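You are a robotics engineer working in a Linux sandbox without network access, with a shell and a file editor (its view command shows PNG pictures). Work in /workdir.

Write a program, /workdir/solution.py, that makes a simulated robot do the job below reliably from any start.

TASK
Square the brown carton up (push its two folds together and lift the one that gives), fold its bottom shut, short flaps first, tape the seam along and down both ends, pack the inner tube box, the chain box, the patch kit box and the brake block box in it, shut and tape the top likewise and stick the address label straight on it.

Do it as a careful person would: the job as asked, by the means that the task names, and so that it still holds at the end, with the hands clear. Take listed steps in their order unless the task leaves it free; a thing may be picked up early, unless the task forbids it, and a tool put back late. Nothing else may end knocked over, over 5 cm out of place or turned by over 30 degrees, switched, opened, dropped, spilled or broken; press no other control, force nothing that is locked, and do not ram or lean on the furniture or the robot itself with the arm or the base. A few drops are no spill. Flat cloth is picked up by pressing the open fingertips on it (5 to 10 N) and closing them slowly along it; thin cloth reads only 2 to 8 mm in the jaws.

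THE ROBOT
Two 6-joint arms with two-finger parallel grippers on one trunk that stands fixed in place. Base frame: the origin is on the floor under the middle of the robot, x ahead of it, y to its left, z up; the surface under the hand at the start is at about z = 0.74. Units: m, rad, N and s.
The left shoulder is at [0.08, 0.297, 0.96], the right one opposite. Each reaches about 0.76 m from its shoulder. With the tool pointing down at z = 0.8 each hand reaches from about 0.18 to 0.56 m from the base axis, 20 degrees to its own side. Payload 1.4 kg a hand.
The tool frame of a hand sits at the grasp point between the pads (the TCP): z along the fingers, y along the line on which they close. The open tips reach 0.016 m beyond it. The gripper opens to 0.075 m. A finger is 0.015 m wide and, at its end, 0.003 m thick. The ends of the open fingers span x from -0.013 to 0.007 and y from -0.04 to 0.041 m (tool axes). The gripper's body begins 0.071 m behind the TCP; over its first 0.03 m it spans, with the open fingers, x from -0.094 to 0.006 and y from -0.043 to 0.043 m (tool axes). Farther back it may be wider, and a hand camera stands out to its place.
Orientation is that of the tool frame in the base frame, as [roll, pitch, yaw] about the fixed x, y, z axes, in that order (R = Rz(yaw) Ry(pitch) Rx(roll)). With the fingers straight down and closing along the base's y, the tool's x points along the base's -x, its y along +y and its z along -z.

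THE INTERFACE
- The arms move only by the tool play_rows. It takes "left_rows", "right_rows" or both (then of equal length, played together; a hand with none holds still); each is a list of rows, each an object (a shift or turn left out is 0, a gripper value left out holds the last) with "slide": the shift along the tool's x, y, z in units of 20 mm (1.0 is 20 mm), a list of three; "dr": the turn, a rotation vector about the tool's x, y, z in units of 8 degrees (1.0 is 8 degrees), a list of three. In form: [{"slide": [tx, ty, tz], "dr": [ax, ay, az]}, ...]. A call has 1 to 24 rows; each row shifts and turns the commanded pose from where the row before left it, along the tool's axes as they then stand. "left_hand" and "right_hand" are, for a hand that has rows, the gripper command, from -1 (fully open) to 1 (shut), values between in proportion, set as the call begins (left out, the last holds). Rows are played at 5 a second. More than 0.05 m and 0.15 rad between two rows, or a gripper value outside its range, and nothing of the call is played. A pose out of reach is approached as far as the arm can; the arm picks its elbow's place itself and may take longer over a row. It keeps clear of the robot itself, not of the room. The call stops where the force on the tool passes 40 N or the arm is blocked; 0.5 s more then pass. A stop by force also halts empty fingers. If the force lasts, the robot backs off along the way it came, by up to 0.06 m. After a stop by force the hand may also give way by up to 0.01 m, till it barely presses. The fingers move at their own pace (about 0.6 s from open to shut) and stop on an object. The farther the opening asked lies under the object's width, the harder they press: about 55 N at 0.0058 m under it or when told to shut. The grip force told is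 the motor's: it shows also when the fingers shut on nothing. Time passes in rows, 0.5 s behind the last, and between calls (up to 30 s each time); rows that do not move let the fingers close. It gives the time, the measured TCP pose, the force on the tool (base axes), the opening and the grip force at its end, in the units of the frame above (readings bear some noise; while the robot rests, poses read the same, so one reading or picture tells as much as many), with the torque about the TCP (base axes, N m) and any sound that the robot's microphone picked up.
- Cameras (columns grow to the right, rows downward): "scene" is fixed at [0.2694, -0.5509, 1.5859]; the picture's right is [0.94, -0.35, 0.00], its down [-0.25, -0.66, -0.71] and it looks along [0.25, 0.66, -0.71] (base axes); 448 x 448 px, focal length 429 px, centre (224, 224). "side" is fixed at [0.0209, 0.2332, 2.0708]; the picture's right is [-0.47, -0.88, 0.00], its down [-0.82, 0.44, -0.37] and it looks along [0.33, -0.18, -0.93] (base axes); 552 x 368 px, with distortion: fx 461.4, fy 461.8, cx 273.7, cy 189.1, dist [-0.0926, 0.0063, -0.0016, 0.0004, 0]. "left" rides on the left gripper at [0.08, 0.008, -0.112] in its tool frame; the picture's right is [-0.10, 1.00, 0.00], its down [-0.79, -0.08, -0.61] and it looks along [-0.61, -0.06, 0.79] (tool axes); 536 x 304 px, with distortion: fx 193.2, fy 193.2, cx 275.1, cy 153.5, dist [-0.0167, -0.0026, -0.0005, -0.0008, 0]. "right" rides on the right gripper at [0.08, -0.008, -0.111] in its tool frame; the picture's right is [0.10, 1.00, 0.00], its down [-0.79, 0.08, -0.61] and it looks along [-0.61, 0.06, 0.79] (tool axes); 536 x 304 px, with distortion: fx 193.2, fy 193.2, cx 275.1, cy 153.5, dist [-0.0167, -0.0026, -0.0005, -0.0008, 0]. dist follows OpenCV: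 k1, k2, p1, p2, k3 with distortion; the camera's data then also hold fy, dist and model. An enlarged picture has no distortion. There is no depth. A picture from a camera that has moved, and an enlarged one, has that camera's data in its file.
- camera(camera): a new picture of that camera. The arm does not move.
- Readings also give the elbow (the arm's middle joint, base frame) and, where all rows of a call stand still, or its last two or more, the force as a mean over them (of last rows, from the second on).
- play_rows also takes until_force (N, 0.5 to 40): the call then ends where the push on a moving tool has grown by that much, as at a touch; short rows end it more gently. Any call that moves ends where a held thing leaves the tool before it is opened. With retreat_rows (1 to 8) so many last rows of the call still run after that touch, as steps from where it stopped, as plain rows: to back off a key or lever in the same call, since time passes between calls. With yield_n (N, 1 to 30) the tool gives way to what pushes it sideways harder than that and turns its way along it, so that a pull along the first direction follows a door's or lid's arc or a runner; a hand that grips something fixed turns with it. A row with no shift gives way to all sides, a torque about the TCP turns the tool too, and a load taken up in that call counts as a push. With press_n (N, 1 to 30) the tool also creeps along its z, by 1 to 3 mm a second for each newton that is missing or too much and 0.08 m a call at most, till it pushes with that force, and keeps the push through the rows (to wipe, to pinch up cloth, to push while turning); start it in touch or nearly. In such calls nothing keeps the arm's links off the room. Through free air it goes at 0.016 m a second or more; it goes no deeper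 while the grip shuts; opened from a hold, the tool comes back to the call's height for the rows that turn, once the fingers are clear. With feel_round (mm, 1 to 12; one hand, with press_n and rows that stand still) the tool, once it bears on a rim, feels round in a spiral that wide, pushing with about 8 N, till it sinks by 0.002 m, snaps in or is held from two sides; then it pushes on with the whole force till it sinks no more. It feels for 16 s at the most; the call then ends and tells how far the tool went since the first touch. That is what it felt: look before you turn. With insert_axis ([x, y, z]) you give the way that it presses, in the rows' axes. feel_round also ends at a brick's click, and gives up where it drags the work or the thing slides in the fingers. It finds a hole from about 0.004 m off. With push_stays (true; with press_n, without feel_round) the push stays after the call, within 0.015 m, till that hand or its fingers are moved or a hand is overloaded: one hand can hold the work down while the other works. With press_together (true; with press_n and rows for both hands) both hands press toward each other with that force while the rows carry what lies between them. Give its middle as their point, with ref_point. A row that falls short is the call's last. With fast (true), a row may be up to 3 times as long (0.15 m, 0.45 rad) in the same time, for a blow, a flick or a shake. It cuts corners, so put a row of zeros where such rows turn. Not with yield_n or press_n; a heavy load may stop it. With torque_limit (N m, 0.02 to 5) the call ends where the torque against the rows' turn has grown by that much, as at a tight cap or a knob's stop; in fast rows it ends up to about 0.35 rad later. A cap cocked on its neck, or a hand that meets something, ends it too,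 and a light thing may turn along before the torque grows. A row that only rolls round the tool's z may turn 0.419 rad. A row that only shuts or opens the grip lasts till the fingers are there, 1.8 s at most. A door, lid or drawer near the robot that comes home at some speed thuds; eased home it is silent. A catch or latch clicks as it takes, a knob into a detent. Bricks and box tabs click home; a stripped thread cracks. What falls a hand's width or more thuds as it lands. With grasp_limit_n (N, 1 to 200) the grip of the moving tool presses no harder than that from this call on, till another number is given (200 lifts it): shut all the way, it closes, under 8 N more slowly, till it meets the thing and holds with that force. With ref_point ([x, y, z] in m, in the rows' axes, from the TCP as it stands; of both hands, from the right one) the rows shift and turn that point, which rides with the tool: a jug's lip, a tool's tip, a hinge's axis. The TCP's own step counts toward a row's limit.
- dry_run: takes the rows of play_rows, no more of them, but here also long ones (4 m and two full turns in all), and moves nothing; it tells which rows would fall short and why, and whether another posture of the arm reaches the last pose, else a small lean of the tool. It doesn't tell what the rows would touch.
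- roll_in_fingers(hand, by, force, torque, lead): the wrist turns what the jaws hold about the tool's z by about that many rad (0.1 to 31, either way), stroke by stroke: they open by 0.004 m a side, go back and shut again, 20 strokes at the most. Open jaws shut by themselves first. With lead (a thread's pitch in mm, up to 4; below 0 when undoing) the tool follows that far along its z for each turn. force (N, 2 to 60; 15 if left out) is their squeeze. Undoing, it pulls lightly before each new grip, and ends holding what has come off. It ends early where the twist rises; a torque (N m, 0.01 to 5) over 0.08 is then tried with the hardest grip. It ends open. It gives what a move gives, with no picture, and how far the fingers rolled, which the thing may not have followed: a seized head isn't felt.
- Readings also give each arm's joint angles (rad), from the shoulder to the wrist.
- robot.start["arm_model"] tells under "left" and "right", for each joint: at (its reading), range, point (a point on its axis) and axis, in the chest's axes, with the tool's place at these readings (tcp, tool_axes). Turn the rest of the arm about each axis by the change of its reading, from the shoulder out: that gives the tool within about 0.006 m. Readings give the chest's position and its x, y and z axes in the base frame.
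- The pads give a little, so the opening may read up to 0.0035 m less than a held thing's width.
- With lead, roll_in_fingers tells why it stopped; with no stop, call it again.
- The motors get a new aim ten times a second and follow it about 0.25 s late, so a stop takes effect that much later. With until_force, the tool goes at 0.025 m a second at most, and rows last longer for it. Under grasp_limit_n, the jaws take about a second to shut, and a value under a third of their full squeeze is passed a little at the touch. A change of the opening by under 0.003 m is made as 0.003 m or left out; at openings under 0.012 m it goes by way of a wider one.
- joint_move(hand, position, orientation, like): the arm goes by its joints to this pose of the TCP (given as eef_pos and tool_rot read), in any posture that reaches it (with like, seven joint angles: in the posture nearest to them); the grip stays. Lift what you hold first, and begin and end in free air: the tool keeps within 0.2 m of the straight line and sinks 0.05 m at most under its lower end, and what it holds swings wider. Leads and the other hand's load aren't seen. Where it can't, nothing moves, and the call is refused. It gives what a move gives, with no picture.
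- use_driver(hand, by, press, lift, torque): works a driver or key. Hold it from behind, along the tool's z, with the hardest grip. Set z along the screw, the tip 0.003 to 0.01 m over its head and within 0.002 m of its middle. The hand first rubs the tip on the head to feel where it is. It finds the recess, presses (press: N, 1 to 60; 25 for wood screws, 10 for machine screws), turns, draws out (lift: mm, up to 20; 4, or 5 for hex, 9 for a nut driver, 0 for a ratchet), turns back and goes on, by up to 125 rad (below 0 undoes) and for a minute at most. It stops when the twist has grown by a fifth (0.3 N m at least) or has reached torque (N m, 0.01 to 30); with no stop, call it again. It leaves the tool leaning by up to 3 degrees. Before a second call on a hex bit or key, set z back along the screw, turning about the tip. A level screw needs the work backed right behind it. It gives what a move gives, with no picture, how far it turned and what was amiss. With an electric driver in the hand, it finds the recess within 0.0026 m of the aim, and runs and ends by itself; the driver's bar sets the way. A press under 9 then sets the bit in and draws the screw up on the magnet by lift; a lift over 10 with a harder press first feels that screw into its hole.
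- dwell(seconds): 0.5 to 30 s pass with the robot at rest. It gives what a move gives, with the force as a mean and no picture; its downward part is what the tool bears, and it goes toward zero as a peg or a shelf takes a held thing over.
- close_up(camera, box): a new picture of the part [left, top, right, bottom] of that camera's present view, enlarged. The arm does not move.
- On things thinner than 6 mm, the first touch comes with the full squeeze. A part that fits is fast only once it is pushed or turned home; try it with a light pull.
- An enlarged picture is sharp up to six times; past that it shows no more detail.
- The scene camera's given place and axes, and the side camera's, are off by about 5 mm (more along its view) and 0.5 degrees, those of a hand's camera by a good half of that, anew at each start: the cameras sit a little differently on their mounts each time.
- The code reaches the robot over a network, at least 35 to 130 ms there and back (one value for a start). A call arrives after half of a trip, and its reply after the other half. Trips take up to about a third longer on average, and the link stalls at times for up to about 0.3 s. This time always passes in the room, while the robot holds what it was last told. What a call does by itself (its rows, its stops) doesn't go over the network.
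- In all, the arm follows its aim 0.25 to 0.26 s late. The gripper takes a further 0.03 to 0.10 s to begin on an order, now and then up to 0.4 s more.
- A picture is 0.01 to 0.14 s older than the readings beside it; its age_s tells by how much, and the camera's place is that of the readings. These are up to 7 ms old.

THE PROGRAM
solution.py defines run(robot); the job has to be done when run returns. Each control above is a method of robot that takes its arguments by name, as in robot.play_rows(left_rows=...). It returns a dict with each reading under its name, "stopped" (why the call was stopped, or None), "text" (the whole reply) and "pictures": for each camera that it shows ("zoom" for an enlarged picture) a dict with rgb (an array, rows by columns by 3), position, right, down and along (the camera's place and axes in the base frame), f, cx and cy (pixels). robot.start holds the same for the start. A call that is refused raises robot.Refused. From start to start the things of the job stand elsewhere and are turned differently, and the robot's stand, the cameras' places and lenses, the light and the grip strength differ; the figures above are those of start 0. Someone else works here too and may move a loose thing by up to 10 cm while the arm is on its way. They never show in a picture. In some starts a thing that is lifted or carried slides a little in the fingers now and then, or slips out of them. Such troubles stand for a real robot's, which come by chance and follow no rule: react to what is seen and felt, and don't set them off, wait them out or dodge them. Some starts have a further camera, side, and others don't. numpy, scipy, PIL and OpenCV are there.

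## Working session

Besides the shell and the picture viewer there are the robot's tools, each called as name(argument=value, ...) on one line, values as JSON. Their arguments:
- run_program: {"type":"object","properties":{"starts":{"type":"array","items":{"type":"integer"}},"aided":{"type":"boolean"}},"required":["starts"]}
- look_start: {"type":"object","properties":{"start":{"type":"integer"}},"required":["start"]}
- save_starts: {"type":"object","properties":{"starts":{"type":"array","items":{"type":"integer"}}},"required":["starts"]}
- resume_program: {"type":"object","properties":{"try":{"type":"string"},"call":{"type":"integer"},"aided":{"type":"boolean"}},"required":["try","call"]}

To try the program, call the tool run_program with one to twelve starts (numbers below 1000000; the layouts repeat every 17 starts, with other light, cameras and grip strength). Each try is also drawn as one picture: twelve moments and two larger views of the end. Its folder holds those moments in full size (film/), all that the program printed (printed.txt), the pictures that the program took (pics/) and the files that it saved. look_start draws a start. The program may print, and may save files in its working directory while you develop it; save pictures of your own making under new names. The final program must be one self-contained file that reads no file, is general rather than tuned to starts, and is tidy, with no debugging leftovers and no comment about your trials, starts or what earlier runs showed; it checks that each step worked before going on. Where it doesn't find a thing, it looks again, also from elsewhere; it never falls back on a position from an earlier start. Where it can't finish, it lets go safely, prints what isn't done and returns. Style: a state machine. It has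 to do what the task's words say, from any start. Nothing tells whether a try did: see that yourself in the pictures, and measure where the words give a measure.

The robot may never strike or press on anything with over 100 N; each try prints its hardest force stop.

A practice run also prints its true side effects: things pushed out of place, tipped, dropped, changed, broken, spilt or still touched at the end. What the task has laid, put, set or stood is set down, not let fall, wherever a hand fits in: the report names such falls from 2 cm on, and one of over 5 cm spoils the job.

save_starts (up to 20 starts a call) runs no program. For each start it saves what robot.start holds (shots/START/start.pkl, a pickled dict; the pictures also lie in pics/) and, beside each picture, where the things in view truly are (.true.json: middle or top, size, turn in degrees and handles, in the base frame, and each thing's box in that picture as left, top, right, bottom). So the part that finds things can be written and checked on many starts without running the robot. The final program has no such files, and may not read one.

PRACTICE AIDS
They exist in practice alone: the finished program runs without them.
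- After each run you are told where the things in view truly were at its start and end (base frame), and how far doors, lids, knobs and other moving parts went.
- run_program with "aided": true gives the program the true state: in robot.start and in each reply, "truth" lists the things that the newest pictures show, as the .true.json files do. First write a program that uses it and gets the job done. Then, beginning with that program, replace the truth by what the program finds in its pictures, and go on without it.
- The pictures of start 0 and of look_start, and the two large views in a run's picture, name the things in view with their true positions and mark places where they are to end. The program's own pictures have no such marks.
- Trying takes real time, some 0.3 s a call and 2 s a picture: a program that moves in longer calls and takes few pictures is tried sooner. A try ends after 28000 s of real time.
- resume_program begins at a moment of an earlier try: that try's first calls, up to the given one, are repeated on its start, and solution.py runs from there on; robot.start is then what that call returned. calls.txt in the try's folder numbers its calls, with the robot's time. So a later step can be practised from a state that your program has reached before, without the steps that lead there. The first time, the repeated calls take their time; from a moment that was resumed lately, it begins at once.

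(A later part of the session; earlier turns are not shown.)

```bash
cd /workdir; cat src/00_head.py src/10_arm.py
```

```text
"""Squares up, folds, tapes, packs and labels a carton with two soft-jointed arms.

The file has five layers: arm geometry, models of the things on the table, posture
planning and motion, vision, and the state machine that does the job.
"""
from collections import Counter, namedtuple
from contextlib import suppress
from copy import copy
from functools import lru_cache
from itertools import cycle, product

import cv2
import numpy as np
from scipy.ndimage import maximum_filter1d
from scipy.spatial.transform import Rotation

DEG = np.pi / 180
TABLE = 0.74
AHEAD, LEFT, UP = np.eye(3)
ZERO = np.zeros(3)
DOWN = np.diag([-1.0, 1.0, -1.0])


class Trouble(Exception):
    """A step did not work out; the state machine decides what to do next."""


class Slip(Trouble):
    """A held thing has slid in the fingers, or out of them."""


def vec(*parts):
    return np.array(parts, float)


def norm(v):
    return np.linalg.norm(v, axis=-1)


def unit(v):
    return v / norm(v)[..., None]


def dot(a, b):
    return np.sum(a * b, axis=-1)


def rotation(vector):
    vector = np.asarray(vector, float)
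    return Rotation.from_rotvec(vector.reshape(-1, 3)).as_matrix().reshape(vector.shape + (3,))


def rotation_vector(matrix):
    return Rotation.from_matrix(matrix).as_rotvec()


def turn(axis, degrees):
    return rotation(np.asarray(degrees, float)[..., None] * DEG * axis)


def heading(degrees):
    return turn(UP, degrees) @ AHEAD


def bearing(v):
    return np.arctan2(v[1], v[0]) / DEG


def wrap(degrees, period=360):
    return (degrees + period / 2) % period - period / 2


def axes_from(z, x):
    """The right-handed frame with this z axis and an x axis as near to x as can be."""
    z = unit(z)
    x = unit(x - z * dot(z, x)[..., None])
    return np.stack(np.broadcast_arrays(x, np.cross(z, x), z), -1)


def grid(*ranges):
    """Every combination of the ranges, as one flat array for each."""
    return [part.ravel() for part in np.meshgrid(*ranges, indexing='ij')]


# ---------------------------------------------------------------- arm geometry

LOWER = vec(-2.58, -1.536, 0.035, -1.536, -1.536, -2.059)
UPPER = vec(2.58, 2.059, 3.054, 1.536, 1.536, 2.059)
UPPER_ARM, FOREARM, ELBOW_SET, WRIST_LINK = 0.264, 0.2523, 0.2402, 0.0741
WRIST_TO_TCP = vec(0.044, 0, 0.1662)
STIFFNESS = vec(250, 200, 200, 10, 11, 10)           # of the servos, N m / rad
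FRICTION = vec(1.2, 2.0, 2.0, 0.3, 0.2, 0.2)         # N m
SAG = vec(0, 0.0004, 0.0014, 0.006, 0.006, 0)        # give that the motors cannot read, rad / N m
LEAD = vec(0.1, 0.25, 0.2, 0.9, 0.7, 0.7) * DEG      # command ahead of a moving joint, for friction
LEVERS = vec(0.4, 0.4, 0.4, 0.2, 0.2, 0.1)           # about how far each joint moves the hand, m / rad
OPEN = 0.075
TIP = vec(0, 0, 0.016)
TIP_CORNERS = np.array([[x, y, 0.016] for x in (0.006, -0.010) for y in (-0.003, 0.003)])

# Spheres (x, y, z, radius) that fill the hand, in tool axes; a finger's y counts from its pad.
FINGER_SPHERES = np.array([
    [0.002, 0.004, -0.004, 0.005], [-0.022, 0.003, -0.004, 0.005],
    [-0.002, 0.009, -0.024, 0.010], [-0.025, 0.008, -0.024, 0.009], [-0.043, 0.004, -0.024, 0.006],
    [-0.006, 0.013, -0.044, 0.014], [-0.035, 0.013, -0.044, 0.014], [-0.063, 0.005, -0.044, 0.007],
    [-0.010, 0.018, -0.060, 0.018], [-0.040, 0.018, -0.060, 0.018], [-0.080, 0.008, -0.062, 0.012]])
HAND_SPHERES = np.array(
    [[x, y, -0.086, 0.019] for x in (-0.078, -0.044, -0.01) for y in (-0.026, 0.026)]
    + [[x, 0, -0.116, 0.009] for x in np.linspace(-0.002, 0.064, 7)]
    + [[-0.044, 0, z, 0.033] for z in (-0.12, -0.16)] + [[0.086, y, -0.12, 0.019] for y in (-0.014, 0.014)])
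LINK_RADII = vec(0.032, 0.036, 0.05, 0.038, 0.044, 0.044, 0.044, 0.044, 0.046, 0.035, 0.035)

Chain = namedtuple('Chain', 'position axes joint_axes joint_points')
Aim = namedtuple('Aim', 'point axes at force', defaults=(ZERO, ZERO))
Aim.__doc__ = 'The tool point `at` is to lie at `point`, and push there with `force`.'


class Arm:
    """One arm: its kinematics, how its readings are off, and what it was last told."""

    def __init__(self, name):
        self.name = name
        self.side = 1 if name == 'left' else -1
        self.base = vec(0.06, 0.3 * self.side, 0.96)
        self.offset = np.zeros(6)       # true joint angles less their readings
        self.shift = np.zeros(3)        # true place of the arm less its nominal one
        self.opening = OPEN
        self.cargo = np.zeros((0, 4))   # spheres of what the hand carries, in tool axes
        self.weight = (0.0, ZERO)       # its weight and centre
        self.read = self.sent = self.wanted = self.aim = None
        self.lead = np.zeros(6)
        self.trim = np.zeros(6)

    def chain(self, q):
        """Forward kinematics of the nominal arm, for any stack of joint vectors."""
        q = np.moveaxis(q, -1, 0)[..., None]
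        out = np.cos(q[0]) * AHEAD + np.sin(q[0]) * LEFT
        across = np.cross(UP, out)

        def ray(angle):
            return out * np.sin(angle) + UP * np.cos(angle)

        shoulder = self.base + 0.02 * out
        elbow = shoulder + UPPER_ARM * ray(q[1])
        cuff = elbow + FOREARM * ray(q[1] + q[2] - ELBOW_SET)
        link = ray(q[1] + q[2] + q[3])
        wrist = cuff + WRIST_LINK * link
        under = np.cross(across, link)
        z = link * np.cos(q[4]) + across * np.sin(q[4])
        x = under * np.cos(q[5]) + np.cross(z, under) * np.sin(q[5])
        axes = np.stack([x, np.cross(z, x), z], -1)
        return Chain(wrist + axes @ WRIST_TO_TCP, axes,
                     np.stack([UP + 0 * out, across, across, across, -under, z], -2),
                     np.stack([self.base + 0 * out, shoulder, elbow, cuff, wrist, wrist], -2))

    def joints(self, position, axes):
        """Inverse kinematics of the nominal arm; out of reach, the elbow comes out straight."""
        reach = position - axes @ WRIST_TO_TCP - self.base
        out = unit(reach * vec(1, 1, 0))
        across = np.cross(UP, out)
        x, z = axes[..., 0], axes[..., 2]
        pitch = (np.arctan2(dot(z, out), z[..., 2]) + 0.5) % (2 * np.pi) - 0.5
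        link = out * np.sin(pitch)[..., None] + UP * np.cos(pitch)[..., None]
        under = np.cross(across, link)
        cuff = reach - WRIST_LINK * link
        far, high = dot(cuff, out) - 0.02, cuff[..., 2]
        bend = np.arccos(np.clip(
            (far ** 2 + high ** 2 - UPPER_ARM ** 2 - FOREARM ** 2) / (2 * UPPER_ARM * FOREARM), -1, 1))
        shoulder = np.arctan2(far, high) - np.arctan2(FOREARM * np.sin(bend), UPPER_ARM + FOREARM * np.cos(bend))
        return np.stack([np.arctan2(out[..., 1], out[..., 0]), shoulder, bend + ELBOW_SET,
                         pitch - shoulder - bend - ELBOW_SET, np.arcsin(np.clip(dot(z, across), -1, 1)),
                         np.arctan2(dot(np.cross(under, x), z), dot(under, x))], -1)

    def weight_torque(self, q):
        """The torque of the arm's own weight on each joint."""
        chain = self.chain(q)
        _, shoulder, elbow, cuff, wrist, _ = np.moveaxis(chain.joint_points, -2, 0)
        z = chain.axes[..., 2]
        centres = np.stack([shoulder, (shoulder + elbow) / 2, (elbow + cuff) / 2,
                            wrist + 0.05 * chain.joint_axes[..., 4, :], wrist + 0.03 * z, wrist + 0.09 * z], -2)
        beyond = np.triu(np.ones((6, 6))) * vec(0, 1.47, 0.98, 0.47, 0.35, 0.6) * 9.81
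        moment = beyond @ centres - beyond.sum(1)[:, None] * chain.joint_points
        return dot(chain.joint_axes, np.cross(UP, moment))

    def true_joints(self, reading):
        return reading + self.offset + SAG * self.weight_torque(reading)

    def reading_for(self, q):
        return q - self.offset - SAG * self.weight_torque(q)

    def solve(self, aim):
        return self.joints(aim.point - dot(aim.axes, aim.at[..., None, :]) - self.shift, aim.axes)

    def aim_of(self, q, at=ZERO):
        chain = self.chain(q)
        return Aim(chain.position + self.shift + chain.axes @ at, chain.axes, at)

    def raised(self):
        """The aim at which the hand is up and out of the way."""
        return self.aim_of(vec(0, -25, 80, 80, 0, 0) * DEG)

    def measured(self, at=ZERO):
        """Where a tool point truly is now."""
        return self.aim_of(self.true_joints(self.read), at)

    def levers(self, q, at):
        """Rows: how a tool point moves with each joint; also the torque of a push there."""
        chain = self.chain(q)
        point = chain.position + dot(chain.axes, at[..., None, :])
        return np.cross(chain.joint_axes, point[..., None, :] - chain.joint_points)

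    def load_torque(self, q):
        return self.levers(q, self.weight[1]) @ (self.weight[0] * UP)

    def command_for(self, aim):
        """The joint command under which the servos hold this aim, its push and the load."""
        q = self.solve(aim)
        torque = dot(self.levers(q, aim.at), aim.force[..., None, :]) + self.load_torque(q)
        return self.reading_for(q) + torque * (1 / STIFFNESS + SAG)

    def push(self, at=TIP):
        """The force with which a tool point pushes, from how far the joints trail their command."""
        q = self.true_joints(self.read)
        torque = STIFFNESS * (self.sent - self.read) - self.load_torque(q)
        return np.linalg.lstsq(self.levers(q, at) / FRICTION[:, None], torque / FRICTION, rcond=None)[0]

    def load(self, hold, spheres, weight, balance):
        """Note a thing in the hand; the hold, its spheres and its point of balance are in the thing's frame."""
        self.cargo = np.c_[(spheres[:, :3] - hold.point) @ hold.axes + hold.at, spheres[:, 3]]
        self.weight = (weight, (balance - hold.point) @ hold.axes + hold.at)

    def unload(self):
        self.cargo, self.weight = np.zeros((0, 4)), (0.0, ZERO)

    def spheres(self, q, opening=None):
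        """Centres and radii of spheres that fill the arm, the hand and its cargo."""
        gap = vec(0, (self.opening if opening is None else opening) / 2, 0, 0)
        hand = np.vstack([FINGER_SPHERES + gap, (FINGER_SPHERES + gap) * vec(1, -1, 1, 1), HAND_SPHERES, self.cargo])
        chain = self.chain(q)
        _, shoulder, elbow, cuff, wrist, _ = np.moveaxis(chain.joint_points, -2, 0)
        motor = chain.joint_axes[..., 4, :]
        knuckle = elbow + 0.09 * np.cross(unit(cuff - elbow), chain.joint_axes[..., 1, :])
        links = [wrist + 0.03 * motor, wrist + 0.067 * motor, (wrist + cuff) / 2 + 0.037 * motor]
        links += [cuff + (knuckle - cuff) * part for part in (0, 0.2, 0.4, 0.6, 0.8)]
        links += [elbow + (shoulder - elbow) * part for part in (0, 0.3, 0.6)]
        centres = chain.position[..., None, :] + hand[:, :3] @ np.swapaxes(chain.axes, -1, -2)
        return np.concatenate([centres, np.stack(links, -2)], -2) + self.shift, np.r_[hand[:, 3], LINK_RADII]


def joint_slack(command):
    """How far a joint command stays from the nearest stop or from a straight elbow."""
    return np.minimum(np.minimum(command - LOWER, UPPER - command).min(-1), command[..., 2] - ELBOW_SET - 0.2)
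```

```bash
cd /workdir; cat src/20_things.py src/30_plan.py
```

```text
# ---------------------------------------------------------------- the things on the table

Block = namedtuple('Block', 'centre axes half margin', defaults=(0.0,))

BOARD = 0.0035                  # thickness of the card
LENGTH, WIDTH = 0.22, 0.16      # of the carton, inside
FLAP = 0.0795
SHORT_SIDES, LONG_SIDES = (0, 2), (1, 3)
TOP, BOTTOM = 1, -1


class Carton:
    """Four walls hinged into a tube, with a flap at both ends of each.

    Its x axis runs along the long walls and its z axis from bottom to top. The sides are
    numbered round z from the short wall at +x. The corner angle is 0 when flat, 90 when square.
    """

    def __init__(self, centre, axes, corner, flaps=None):
        self.centre, self.axes, self.corner = centre, axes, corner
        self.flaps = dict(flaps or {(side, end): 0.0 for side in range(4) for end in (TOP, BOTTOM)})

    def changed(self, centre=None, axes=None, corner=None, flaps=()):
        return Carton(self.centre if centre is None else centre, self.axes if axes is None else axes,
                      self.corner if corner is None else corner, {**self.flaps, **dict(flaps)})

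    def wall(self, side):
        """A wall as a block whose x axis points outward and whose z axis points to the top."""
        slant = heading(180 - self.corner)
        if side in SHORT_SIDES:
            middle, out, half = LENGTH / 2 * AHEAD, np.cross(slant, UP), vec(BOARD / 2, WIDTH / 2, 0.047)
        else:
            middle, out, half = WIDTH / 2 * slant, LEFT, vec(BOARD / 2, LENGTH / 2, 0.0507)
        sign = 1 if side < 2 else -1
        return Block(self.centre + sign * self.axes @ (middle + BOARD / 2 * out),
                     self.axes @ axes_from(UP, sign * out), half)

    def hinge(self, side, end):
        wall = self.wall(side)
        return wall.centre + end * wall.half[2] * wall.axes[:, 2]

    def flap(self, side, end, angle=None):
        """A flap as a block whose x axis points out of its outer face and whose z axis to its free edge."""
        wall = self.wall(side)
        axes = axes_from(end * wall.axes[:, 2], wall.axes[:, 0])
        axes = axes @ turn(LEFT, -(self.flaps[side, end] if angle is None else angle))
        return Block(self.hinge(side, end) + FLAP / 2 * axes[:, 2], axes,
                     vec(BOARD / 2, wall.half[1] - 0.002, FLAP / 2))

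    def blocks(self):
        return [self.wall(side) for side in range(4)] + [self.flap(*key) for key in self.flaps]

    def corners(self):
        return np.vstack([corners_of(block) for block in self.blocks()])

    def resting(self, gap=0.0):
        """The same carton with its lowest point this far over the table."""
        return self.changed(self.centre + (TABLE + gap - self.corners()[:, 2].min()) * UP)

    def at(self, place, course):
        """The same carton slid to a place on the table and turned so that it runs along this bearing."""
        return self.changed(vec(*place[:2], self.centre[2]), turn(UP, course - self.course()) @ self.axes)

    def tipped(self, angle):
        return self.changed(axes=turn(self.along(), angle) @ self.axes).resting()

    def toward(self, goal, part):
        return self.at(self.centre + (goal.centre - self.centre) * part,
                       self.course() + wrap(goal.course() - self.course()) * part)

    def bent(self, sides, angle):
        """The same carton with these of its upper flaps at another angle."""
        return self.changed(flaps={(side, self.upper_end()): angle for side in sides})

    def squared(self):
        """The standing carton once its short flaps have pushed it square; both pairs of walls give alike."""
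        return self.changed(axes=self.axes @ turn(UP, (90 - self.corner) / 2), corner=90) if self.upper_end() else self

    def course(self):
        return bearing(self.along()) % 360

    def left_side(self):
        """The short side that is nearer to the left arm."""
        return 0 if self.axes[:, 0] @ heading(110) > 0 else 2

    def side_of(self, arm):
        """The short side that is nearer to an arm."""
        return self.left_side() if arm.side > 0 else 2 - self.left_side()

    def along(self):
        """The direction of the long walls, toward the left arm."""
        return unit(self.axes[:, 0] * vec(1, 1, 0)) * (1 - self.left_side())

    def upper_end(self):
        """TOP or BOTTOM, or 0 while the carton lies on a wall."""
        return int(round(self.axes[2, 2]))

    def is_loose(self):
        """Whether no flap is bent in far enough to keep the walls square."""
        return max(self.flaps.values()) < 35

    def is_shut(self, angle=80):
        """Whether the carton stands with both upper long flaps bent in by more than this."""
        return self.upper_end() and min(self.flaps[side, self.upper_end()] for side in LONG_SIDES) > angle

    def lid(self):
        """The outer face of the upper end once that is shut, with x along the seam."""
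        return Block(self.centre + (0.0507 + BOARD / 2) * UP, axes_from(UP, self.along()),
                     vec(LENGTH / 2 + BOARD, WIDTH / 2 + BOARD, 0))

    def floor(self):
        """The inside of the shut bottom of the upright carton, with x along the seam."""
        return Block(vec(*self.centre[:2], TABLE + 2 * BOARD), self.lid().axes, vec(LENGTH / 2, WIDTH / 2, 0))

    def holds(self, point):
        """Whether a point lies in or over the upright carton."""
        floor = self.floor()
        return self.upper_end() == TOP and all((np.abs((point - floor.centre) @ floor.axes) < floor.half + 0.012)[:2])


def corners_of(block):
    return block.centre + (np.stack(grid(*[(-1, 1)] * 3), -1) * block.half) @ block.axes.T


def moved(thing, old, new):
    """A block that has gone along with something as that went from its old pose to its new one."""
    change = new.axes @ old.axes.T
    return thing._replace(centre=new.centre + change @ (thing.centre - old.centre), axes=change @ thing.axes)


def between(a, b, part):
    """The pose that lies this part of the way from one pose to another."""
    return Block(a.centre + (b.centre - a.centre) * part, a.axes @ rotation(rotation_vector(a.axes.T @ b.axes) * part), ZERO)


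def apart(a, b):
    """About how far the edges of a thing lie apart in two of its poses."""
    return norm(a.centre - b.centre) + 0.1 * norm(rotation_vector(a.axes.T @ b.axes))


# The tape gun's frame: x from the handle toward the roller, z along the roller.
GUN_HALF = vec(0.1535, 0.0625, 0.029)
GUN_WEIGHT = 2.2
ROLL, ROLL_RADIUS = vec(0.037, 0.01, 0), 0.053
ROLLER, ROLLER_RADIUS = vec(0.1415, -0.0495, 0), 0.012
HANDLE, HANDLE_HALF = vec(-0.088, -0.017, 0), vec(0.064, 0.011, 0.014)
GUN_SPHERES = np.array([[*(ROLL + 0.028 * heading(angle)), 0.027] for angle in range(0, 360, 60)]
                       + [[-0.135, -0.017, 0, 0.02], [-0.1, -0.017, 0, 0.02], [0.11, -0.03, 0, 0.024]]
                       + [[*(ROLLER + side * UP), ROLLER_RADIUS] for side in (-0.02, 0.02)])

# The boxes, as they are to lie in the frame of the carton's floor: two stacks of two.
SLOTS = {'inner tube box': Block(vec(-0.053, 0, 0.021), np.eye(3), vec(0.055, 0.026, 0.021)),
         'chain box': Block(vec(0.062, 0, 0.015), np.eye(3), vec(0.044, 0.027, 0.015)),
         'patch kit box': Block(vec(-0.06, 0, 0.054), np.eye(3), vec(0.034, 0.02, 0.012)),
         'brake block box': Block(vec(0.059, 0, 0.045), np.eye(3), vec(0.03, 0.021, 0.015))}
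BOX_WEIGHTS = dict(zip(SLOTS, (1.3, 2.5, 0.3, 0.5)))

# The label's frame: x along its long side, from the end that stands out of the feeder.
LABEL_HALF, LABEL_HEIGHT = vec(0.057, 0.038, 0.0002), TABLE + 0.075
LABEL_SPHERES = np.array([[x, y, z, 0.022] for x, z in ((-0.02, 0), (0.015, -0.04)) for y in (-0.02, 0.02)])
FEEDER_HALF, SIGN_HALF = vec(0.059, 0.06, 0.036), vec(0.002, 0.21, 0.16)

LEVEL = np.eye(3)
ORIGIN = Block(ZERO, LEVEL, ZERO)
TABLE_SIZE = vec(0.65, 1.2)
TABLE_TOP = Block(vec(0.7, 0, TABLE - 0.1), LEVEL, vec(0.7, 1, 0.1), 0.003)
TRUNK = [Block(vec(0.02, 0, 0.825), LEVEL, vec(0.137, 0.45, 0.027), 0.015),
         Block(vec(0.02, 0, 0.875), LEVEL, vec(0.1, 0.37, 0.03), 0.015),
         Block(vec(-0.05, 0, 1.2), LEVEL, vec(0.027, 0.027, 0.5), 0.02)]
# Where things may stand before anything has been looked at: on the table, at its back and at its ends.
UNSEEN = TRUNK + [TABLE_TOP._replace(margin=0.1), Block(vec(0.8, 0, TABLE), LEVEL, vec(0.22, 1, 0.23)),
                  Block(vec(0.7, 0.49, 1), LEVEL, vec(0.5, 0.1, 1)), Block(vec(0.7, -0.65, 1), LEVEL, vec(0.5, 0.1, 1))]


def gun_blocks(gun):
    parts = [Block(ROLL, turn(UP, angle), vec(0.05, 0.029, 0.029), 0.003) for angle in (0, 60, 120)]
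    parts += [Block(vec(0.11, -0.028, 0), turn(UP, -30), vec(0.052, 0.018, 0.029), 0.003),
              Block(HANDLE, LEVEL, HANDLE_HALF, 0.002)]
    return [moved(part, ORIGIN, gun) for part in parts]


def load_of(name, thing):
    """Spheres that fill a carried thing, its weight, and its point of balance."""
    if name == 'gun':
        return GUN_SPHERES, GUN_WEIGHT, ROLL
    if name == 'label':
        return LABEL_SPHERES, 0, ZERO
    return np.c_[corners_of(ORIGIN._replace(half=thing.half - 0.008)), np.full(8, 0.012)], BOX_WEIGHTS[name], ZERO


def blocks_of(name, thing):
    if name == 'carton':
        return thing.blocks()
    return gun_blocks(thing) if name == 'gun' else [thing._replace(margin=0.01 if name == 'sign' else 0.004)]


class World:
    """Where the things on the table were last seen, by name; what is held, packed or stuck on is left out."""

    def __init__(self):
        self.things = {}
        self.walls = []
        self.table_edge = None

    @property
    def carton(self):
        return self.things['carton']

    def screens(self, *names):
        """What may hide these things from a camera."""
        return TRUNK + [block for name, thing in self.things.items() if name not in names for block in blocks_of(name, thing)]

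    def all_but(self, *names):
        """The obstacles on and round the table, without these things."""
        return self.walls + self.screens(*names)

    def clutter(self):
        return self.all_but('carton')

    def around(self):
        return [TABLE_TOP] + self.clutter()

    def everything(self):
        return [TABLE_TOP] + self.all_but()

    def has_room_for(self, carton, gap=0.012):
        """Whether the carton would stand firmly on the table and clear of everything else."""
        lattice = np.stack(grid((0,), np.linspace(-1, 1, 9), np.linspace(-1, 1, 4)), -1)
        points = np.vstack([block.centre + (lattice * block.half) @ block.axes.T for block in carton.blocks()])
        return carton.centre[0] > self.table_edge + 0.075 and clearance(points, 0, self.clutter()) > gap


# ---------------------------------------------------------------- posture planning

def clearance(centres, radii, blocks, others=None):
    """The least gap, less each block's margin, from a stack of sphere sets to blocks and other spheres."""
    least = np.full(centres.shape[:-2], 1.0)
    flat = centres.reshape(-1, 3).astype(np.float32)
    for block in blocks:
        outside = np.abs((flat - np.float32(block.centre)) @ np.float32(block.axes)) - np.float32(block.half)
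        x, y, z = outside.T
        gap = np.sqrt(np.maximum(x, 0) ** 2 + np.maximum(y, 0) ** 2 + np.maximum(z, 0) ** 2)
        gap += np.minimum(np.maximum(np.maximum(x, y), z), 0)
        least = np.minimum(least, (gap.reshape(centres.shape[:-1]) - radii).min(-1) - block.margin)
    if others is not None:
        places, sizes = np.float32(others[0]), np.float32(others[1])
        square = dot(flat, flat)[:, None] - 2 * flat @ places.T + dot(places, places)
        gap = (np.sqrt(np.maximum(square, 0)) - sizes).min(-1)
        least = np.minimum(least, (gap.reshape(centres.shape[:-1]) - radii).min(-1))
    return least


def room_of(arm, q, command, blocks, others, opening=None):
    """An arm's clearance as it truly stands, and as the robot reckons it from its commands."""
    true, radii = arm.spheres(q, opening)
    told = arm.spheres(command, opening)[0] - arm.shift
    return np.minimum(clearance(true, radii, blocks, others and (others.true, others.radii + 0.01)),
                      clearance(told, radii, TRUNK, others and (others.told, others.radii + 0.015)))


def all_attitudes():
    """Tool frames spread over every direction from straight down to a little over level."""
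    frames = []
    for lean in range(0, 106, 15):
        count = max(1, round(24 * np.sin(lean * DEG)))
        toward, roll = grid(np.arange(count) * 360 / count, np.arange(0, 360, 20))
        frames.append(turn(UP, toward) @ turn(LEFT, -lean) @ turn(UP, roll) @ DOWN)
    return np.concatenate(frames)


ATTITUDES = all_attitudes()
STEEP = ATTITUDES[ATTITUDES[:, 2, 2] < -0.85]
TIGHT = 50.0    # a plan that costs this much leaves no room for error, and is only taken for want of a better one
UNFIT = 5000.0  # one that costs this much breaks a joint stop or runs into something

Sweep = namedtuple('Sweep', 'true told radii')
Stage = namedtuple('Stage', 'aims blocks cost others', defaults=(0.0, None))
Stage.__doc__ = 'One waypoint: a stack of aims to choose from, the obstacles then, and a cost for each aim.'


def touch_aims(point, direction, attitudes=ATTITUDES, force=0.0):
    """Aims that put the leading corner of the shut fingertips on a point, pushing along a direction."""
    corner = TIP_CORNERS[np.argmax(direction @ attitudes @ TIP_CORNERS.T, -1)]
    return Aim(point, attitudes, corner, force * direction)


def placed(aims, frame):
    """Aims that are given in a thing's own frame, in the base frame."""
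    return Aim(frame.centre + aims.point @ frame.axes.T, frame.axes @ aims.axes, aims.at, aims.force @ frame.axes.T)


def carried(aim, old, new):
    """An aim that has gone along with a thing from its old pose to its new one."""
    return placed(Aim((aim.point - old.centre) @ old.axes, old.axes.T @ aim.axes, aim.at, aim.force @ old.axes), new)


def pick(aims, index):
    count = max(len(aims.axes) if aims.axes.ndim == 3 else 1, len(np.atleast_2d(aims.point)))
    return Aim(*(np.broadcast_to(part, (count,) + shape)[index]
                 for part, shape in zip(aims, ((3,), (3, 3), (3,), (3,)))))


def stack(aims):
    return Aim(*map(np.array, zip(*aims)))


def sweep_of(arm, q, command, opening=None):
    (true, radii), (told, _) = arm.spheres(q, opening), arm.spheres(command, opening)
    return Sweep(true.reshape(-1, 3), told.reshape(-1, 3) - arm.shift, np.resize(radii, true.size // 3))


def swept(arm, aims, opening=None):
    """The spheres of an arm at all these aims together."""
    return sweep_of(arm, arm.solve(stack(aims)), arm.command_for(stack(aims)), opening)


def posture_costs(arm, stage, opening=None):
    """The joints for each aim of a stage, and a cost that grows near stops and obstacles."""
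    q, command = np.atleast_2d(arm.solve(stage.aims), arm.command_for(stage.aims))
    slack = joint_slack(command)
    cost = 15 * np.maximum(0.3 - slack, 0) ** 2 + TIGHT * (slack < 0.03) + UNFIT * (slack < 0) + stage.cost
    worth = np.argsort(cost)[:max(20, np.sum(cost < UNFIT))]
    gap = np.full(len(q), -0.05)
    gap[worth] = room_of(arm, q[worth], command[worth], stage.blocks, stage.others, opening)
    return q, cost + 4000 * np.maximum(0.015 - gap, 0) ** 2 + TIGHT * (gap < 0) + UNFIT * (gap < -0.006)


def way_cost(arm, aims, blocks, opening=None, others=None):
    costs = posture_costs(arm, Stage(stack(aims), blocks, 0, others), opening)[1]
    return costs.max() + costs.mean()


def choose(arm, stages, opening=None, rigid=False):
    """The cheapest smooth run of aims, one from each stage (if rigid, the same one), and its cost."""
    solved = [posture_costs(arm, stage, opening) for stage in stages]
    if rigid:
        costs = np.array(np.broadcast_arrays(*(cost for _, cost in solved)))
        total = costs.max(0) + costs.mean(0)
        return [pick(stage.aims, total.argmin()) for stage in stages], total.min()
    kept = [np.argsort(cost)[:400] for _, cost in solved]
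    total, came_from = solved[0][1][kept[0]], []
    for i in range(1, len(stages)):
        before, after = solved[i - 1][0][kept[i - 1]], solved[i][0][kept[i]]
        change = dot(before, before)[:, None] - 2 * before @ after.T + dot(after, after)
        options = total[:, None] + 3 * change + 6 * change ** 2
        came_from.append(options.argmin(0))
        total = options.min(0) + solved[i][1][kept[i]]
    route = [total.argmin()]
    for links in came_from[::-1]:
        route.insert(0, links[route[0]])
    return [pick(stage.aims, keep[i]) for stage, keep, i in zip(stages, kept, route)], total.min()


def cheapest(plans):
    return min(plans, key=lambda pair: pair[1])


def best_of(plans, what):
    """The cheapest of some (plan, cost) pairs, provided that it can be carried out."""
    plan, cost = cheapest(plans)
    if cost >= UNFIT:
        raise Trouble(f'no posture serves to {what}')
    return plan


def search(options, rate, enough, most=30):
    """Rate (option, cost) pairs further, cheapest first, until one adds little enough; give the best pair."""
    best = (None, np.inf)
    for option, cost in sorted(options, key=lambda pair: pair[1])[:most]:
        if best[1] <= cost + enough or best[0] and cost >= UNFIT:
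            break
        plan, more = rate(option)
        best = cheapest([best, (plan, cost + more)])
    return best


def find_route(arm, start, goal, blocks, others):
    """Joint vectors that lead through free air from one posture to another, as far from things as they can."""
    def room(q):
        return room_of(arm, q, q - arm.offset, blocks, others)

    def length(a, b):
        return norm((b - a) * LEVERS)

    def free(a, b, count=13):
        """Whether the straight way in joint space keeps its distance; less will do near an end that has less."""
        a, b = np.broadcast_arrays(a, b)
        part, span = np.linspace(0, 1, count), length(a, b)[..., None]
        gaps = room(a[..., None, :] + (b - a)[..., None, :] * part[:, None])
        needed = [np.maximum(gap + 0.06 * away, np.minimum(gap + 0.3 * away, 0.004)) - 0.002
                  for gap, away in ((gaps[..., :1], span * part), (gaps[..., -1:], span * (1 - part)))]
        return np.all(gaps >= np.minimum(distance, np.minimum(*needed)), -1)

    def routes(spread):
        yield [goal]
        stops = start + (goal - start) * random.beta(0.6, 0.6, (500, 1)) + random.normal(0, spread, (500, 6)) / LEVERS
        stops = stops[(joint_slack(arm.reading_for(stops)) > 0.1) & (length(stops, arm.solve(arm.aim_of(stops))) < 1e-6)]
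        stops = stops[(room(stops) > distance + 0.008) & (stops[:, 1:4].sum(1) > 0.3)][:150]
        stops = stops[np.argsort(length(start, stops) + length(stops, goal))]
        firsts, lasts = free(start, stops), free(stops, goal)
        yield from ([stop, goal] for stop in stops[firsts & lasts])
        seconds = stops[lasts][:25]
        for first in stops[firsts][:12]:
            yield from ([first, second, goal] for second in seconds[free(first, seconds)][:3])

    random = np.random.default_rng(0)
    for distance, spread in [*product((0.026, 0.012), (0.03, 0.07, 0.14)), (0.012, 0.22)]:
        for route in routes(spread):
            if all(free(a, b, 3 + int(length(a, b) / 0.003)) for a, b in zip([start] + route, route)):
                return route
    raise Trouble(f'the {arm.name} arm has no free way')
```

```bash
cd /workdir; cat src/40_motion.py
```

```text
# ---------------------------------------------------------------- motion

def shifted(aim, shift, force=ZERO):
    return aim._replace(point=aim.point + shift, force=force)


def blend(a, b, part):
    """The aim that lies this part of the way from a to b, with b's tool point going straight."""
    start = a.point + a.axes @ (b.at - a.at)
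    return Aim(start + (b.point - start) * part, a.axes @ rotation(rotation_vector(a.axes.T @ b.axes) * part),
               b.at, a.force + (b.force - a.force) * part)


class Hands:
    """Turns aims in true coordinates into rows for the robot, and keeps track of the replies."""

    def __init__(self, robot):
        self.robot = robot
        self.left, self.right = self.arms = Arm('left'), Arm('right')
        self.reply, self.sounds = None, ''
        self.caution = 0.0      # how much farther than usual the arms keep apart, after the robot has objected
        self.note(robot.start)
        for arm in self.arms:
            self.restart(arm)

    def other(self, arm):
        return self.right if arm is self.left else self.left

    def note(self, reply):
        self.reply = reply
        self.sounds += reply['text'].partition('heard:')[2].partition('\n')[0]
        for arm in self.arms:
            axes = Rotation.from_euler('xyz', reply[arm.name + '_tool_rot']).as_matrix()
            arm.read = arm.joints(np.array(reply[arm.name + '_eef_pos']), axes)

    def listen(self):
        """What has been heard since this was last asked."""
        sounds, self.sounds = self.sounds, ''
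        return sounds

    def width(self, arm):
        return self.reply[arm.name + '_gripper_width']

    def bites(self, arm):
        """Whether something keeps the jaws wider than they were told to be."""
        return self.width(arm) > arm.opening + 0.001

    @staticmethod
    def restart(arm):
        """Take the measured pose as the commanded one, as the robot does after a stop."""
        arm.sent = arm.wanted = arm.read
        arm.aim = arm.measured()
        arm.lead, arm.trim = np.zeros(6), np.zeros(6)

    def hold_still(self, *arms):
        """Command the poses that arms have come to, since after a fault the last command is not known."""
        for arm in arms:
            with suppress(self.robot.Refused):
                self.note(self.robot.joint_move(hand=arm.name, position=list(self.reply[arm.name + '_eef_pos']),
                                                orientation=list(self.reply[arm.name + '_tool_rot'])))
            self.restart(arm)

    @staticmethod
    def row(arm, aim):
        """The row that takes an arm on to the next aim."""
        wanted = arm.command_for(aim)
        arm.trim = arm.trim * np.exp(-np.abs(wanted + arm.trim - arm.wanted).max() / 0.5)
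        wanted = wanted + arm.trim
        arm.lead = np.clip(arm.lead + 5 * (wanted - arm.wanted), -LEAD, LEAD)
        sent = np.clip(wanted + arm.lead, LOWER + 0.01, UPPER - 0.01)
        old, new = arm.chain(arm.sent), arm.chain(sent)
        arm.aim, arm.wanted, arm.sent = aim, wanted, sent
        return {'slide': ((new.position - old.position) @ old.axes / 0.02).tolist(),
                'dr': (rotation_vector(old.axes.T @ new.axes) / (8 * DEG)).tolist()}

    def play(self, ways, options):
        """Play a row for each aim, in one call; tell what went wrong, if anything."""
        rows = {arm.name + '_rows': [self.row(arm, aim) for aim in way] for arm, way in ways.items()}
        try:
            self.note(self.robot.play_rows(**rows, **options))
        except self.robot.Refused as refusal:
            return str(refusal)
        return self.reply['stopped'] or ' '.join(line for line in self.reply['text'].splitlines() if 'out of reach' in line)

    def move(self, paths, step=0.025, grip=None, rest=0, **options):
        """Take the arms through their aims side by side, at most `step` metres a row."""
        grip = grip or {}
        paths = {arm: path if isinstance(path, list) else [path] for arm, path in paths.items()}
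        paths = {**{arm: [arm.aim] for arm in grip}, **paths}
        ways = {arm: [arm.aim] for arm in paths}
        for i in range(max(map(len, paths.values()))):
            goals = {arm: path[min(i, len(path) - 1)] for arm, path in paths.items()}
            count = 1
            for arm, goal in goals.items():
                old = arm.chain(arm.command_for(ways[arm][-1]) if i else arm.sent)
                new = arm.chain(arm.command_for(goal) + (0 if i else arm.trim + arm.lead))
                angle = norm(rotation_vector(old.axes.T @ new.axes))
                count = max(count, int(np.ceil(max(norm(new.position - old.position) / step,
                                                   angle / min(0.085, 7 * step)))))
            for arm, goal in goals.items():
                ways[arm] += [blend(ways[arm][-1], goal, k / count) for k in range(1, count + 1)]
        ways = {arm: way[1:] + way[-1:] * rest for arm, way in ways.items()}
        for arm, opening in grip.items():
            arm.opening = opening
            options[arm.name + '_hand'] = float(np.clip(1 - 2 * opening / OPEN, -1, 1))
        for first in range(0, max(map(len, ways.values())), 24):
            fault = self.play({arm: way[first:first + 24] for arm, way in ways.items()}, options)
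            if fault and 'this posture; short by 0.0 m' in fault:     # the tool has only been leant a little
                aims = {arm: arm.aim for arm in ways}
                self.hold_still(*ways)
                fault = self.play({arm: [blend(arm.aim, aim, 0.5), aim] for arm, aim in aims.items()}, {})
            if fault:
                self.caution += 0.012 * ('other arm' in fault)
                self.hold_still(*self.arms)
                raise (Slip if 'left the tool' in fault else Trouble)(f'a move was cut short: {fault}')

    def settle(self, *arms, within=0.0015, tries=3):
        """Trim away what friction has left between the aim and the tool, except along its push."""
        for _ in range(tries):
            unsettled = []
            for arm in arms:
                q = arm.solve(arm.aim)
                levers = arm.levers(q, arm.aim.at)
                error = q - arm.true_joints(arm.read) + SAG * (levers @ arm.aim.force + arm.load_torque(q))
                if arm.aim.force.any():
                    along = levers @ arm.aim.force
                    error -= along / STIFFNESS * (along @ error) / (along @ (along / STIFFNESS))
                if norm(error @ levers) > within or np.abs(error).max() > 10 * within:
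                    arm.trim = arm.trim + 0.8 * np.clip(error, -0.04, 0.04)
                    unsettled.append(arm)
            if not unsettled:
                return
            self.move({arm: arm.aim for arm in unsettled})

    def grip(self, arm, opening, force=200):
        """Open or shut the jaws where they are, and give the width that they come to."""
        self.move({}, grip={arm: opening}, rest=3 if force == 200 else 7, grasp_limit_n=force)
        return self.width(arm)

    def feel_table(self, aims):
        """Set shut fingertips on the table; give, for each hand, by how much its height reads too great."""
        def lowest(aim):
            return (aim.point + (TIP_CORNERS - aim.at) @ aim.axes.T)[:, 2].min() - TABLE

        aims = {arm: shifted(aim, -lowest(aim) * UP) for arm, aim in aims.items()}
        self.move({arm: [shifted(aim, 0.006 * UP), shifted(aim, -0.003 * UP, -3 * UP), shifted(aim, -0.002 * UP, -UP)]
                   for arm, aim in aims.items()}, step=0.008)
        return {arm: lowest(arm.measured()) for arm in aims}

    def feel_ahead(self, arm, direction, reach, step):
        """Creep along a direction until the tool stays two steps behind its aim; give how far it got."""
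        start = arm.aim
        for way in np.arange(2 * step, reach + step / 2, step):
            self.move({arm: shifted(start, way * direction)})
            reached = (arm.measured(start.at).point - start.point) @ direction
            if way - reached > 2 * step:
                break
        return reached

    def spheres_of_other(self, arm):
        other = self.other(arm)
        sweep = sweep_of(other, other.true_joints(other.read), other.sent)
        return sweep._replace(radii=sweep.radii + self.caution)

    def travel(self, arm, goal, blocks, opening=None, rest=0):
        """Take one arm through free air to an aim; the jaws narrow before it sets out, or widen when it is there."""
        if opening is not None and opening < arm.opening:
            self.grip(arm, opening)
        q, path = arm.solve(arm.aim), []
        if room_of(arm, arm.solve(goal), arm.command_for(goal), [], self.spheres_of_other(arm)) < -0.008:
            raise Trouble(f'the {arm.name} arm would run into the robot')
        for stop in find_route(arm, q, arm.solve(goal), blocks, self.spheres_of_other(arm)):
            count = int(np.ceil(np.abs(stop - q).max() / 0.17 + 1e-9))
            path += [arm.aim_of(q + (stop - q) * k / count) for k in range(1, count + 1)]
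            q = stop
        if norm(arm.command_for(goal) - arm.command_for(arm.aim)) > 1e-4:
            self.move({arm: path[:-1] + [goal]}, step=0.04, rest=rest)
        if opening is not None and opening > arm.opening:
            self.grip(arm, opening)
```

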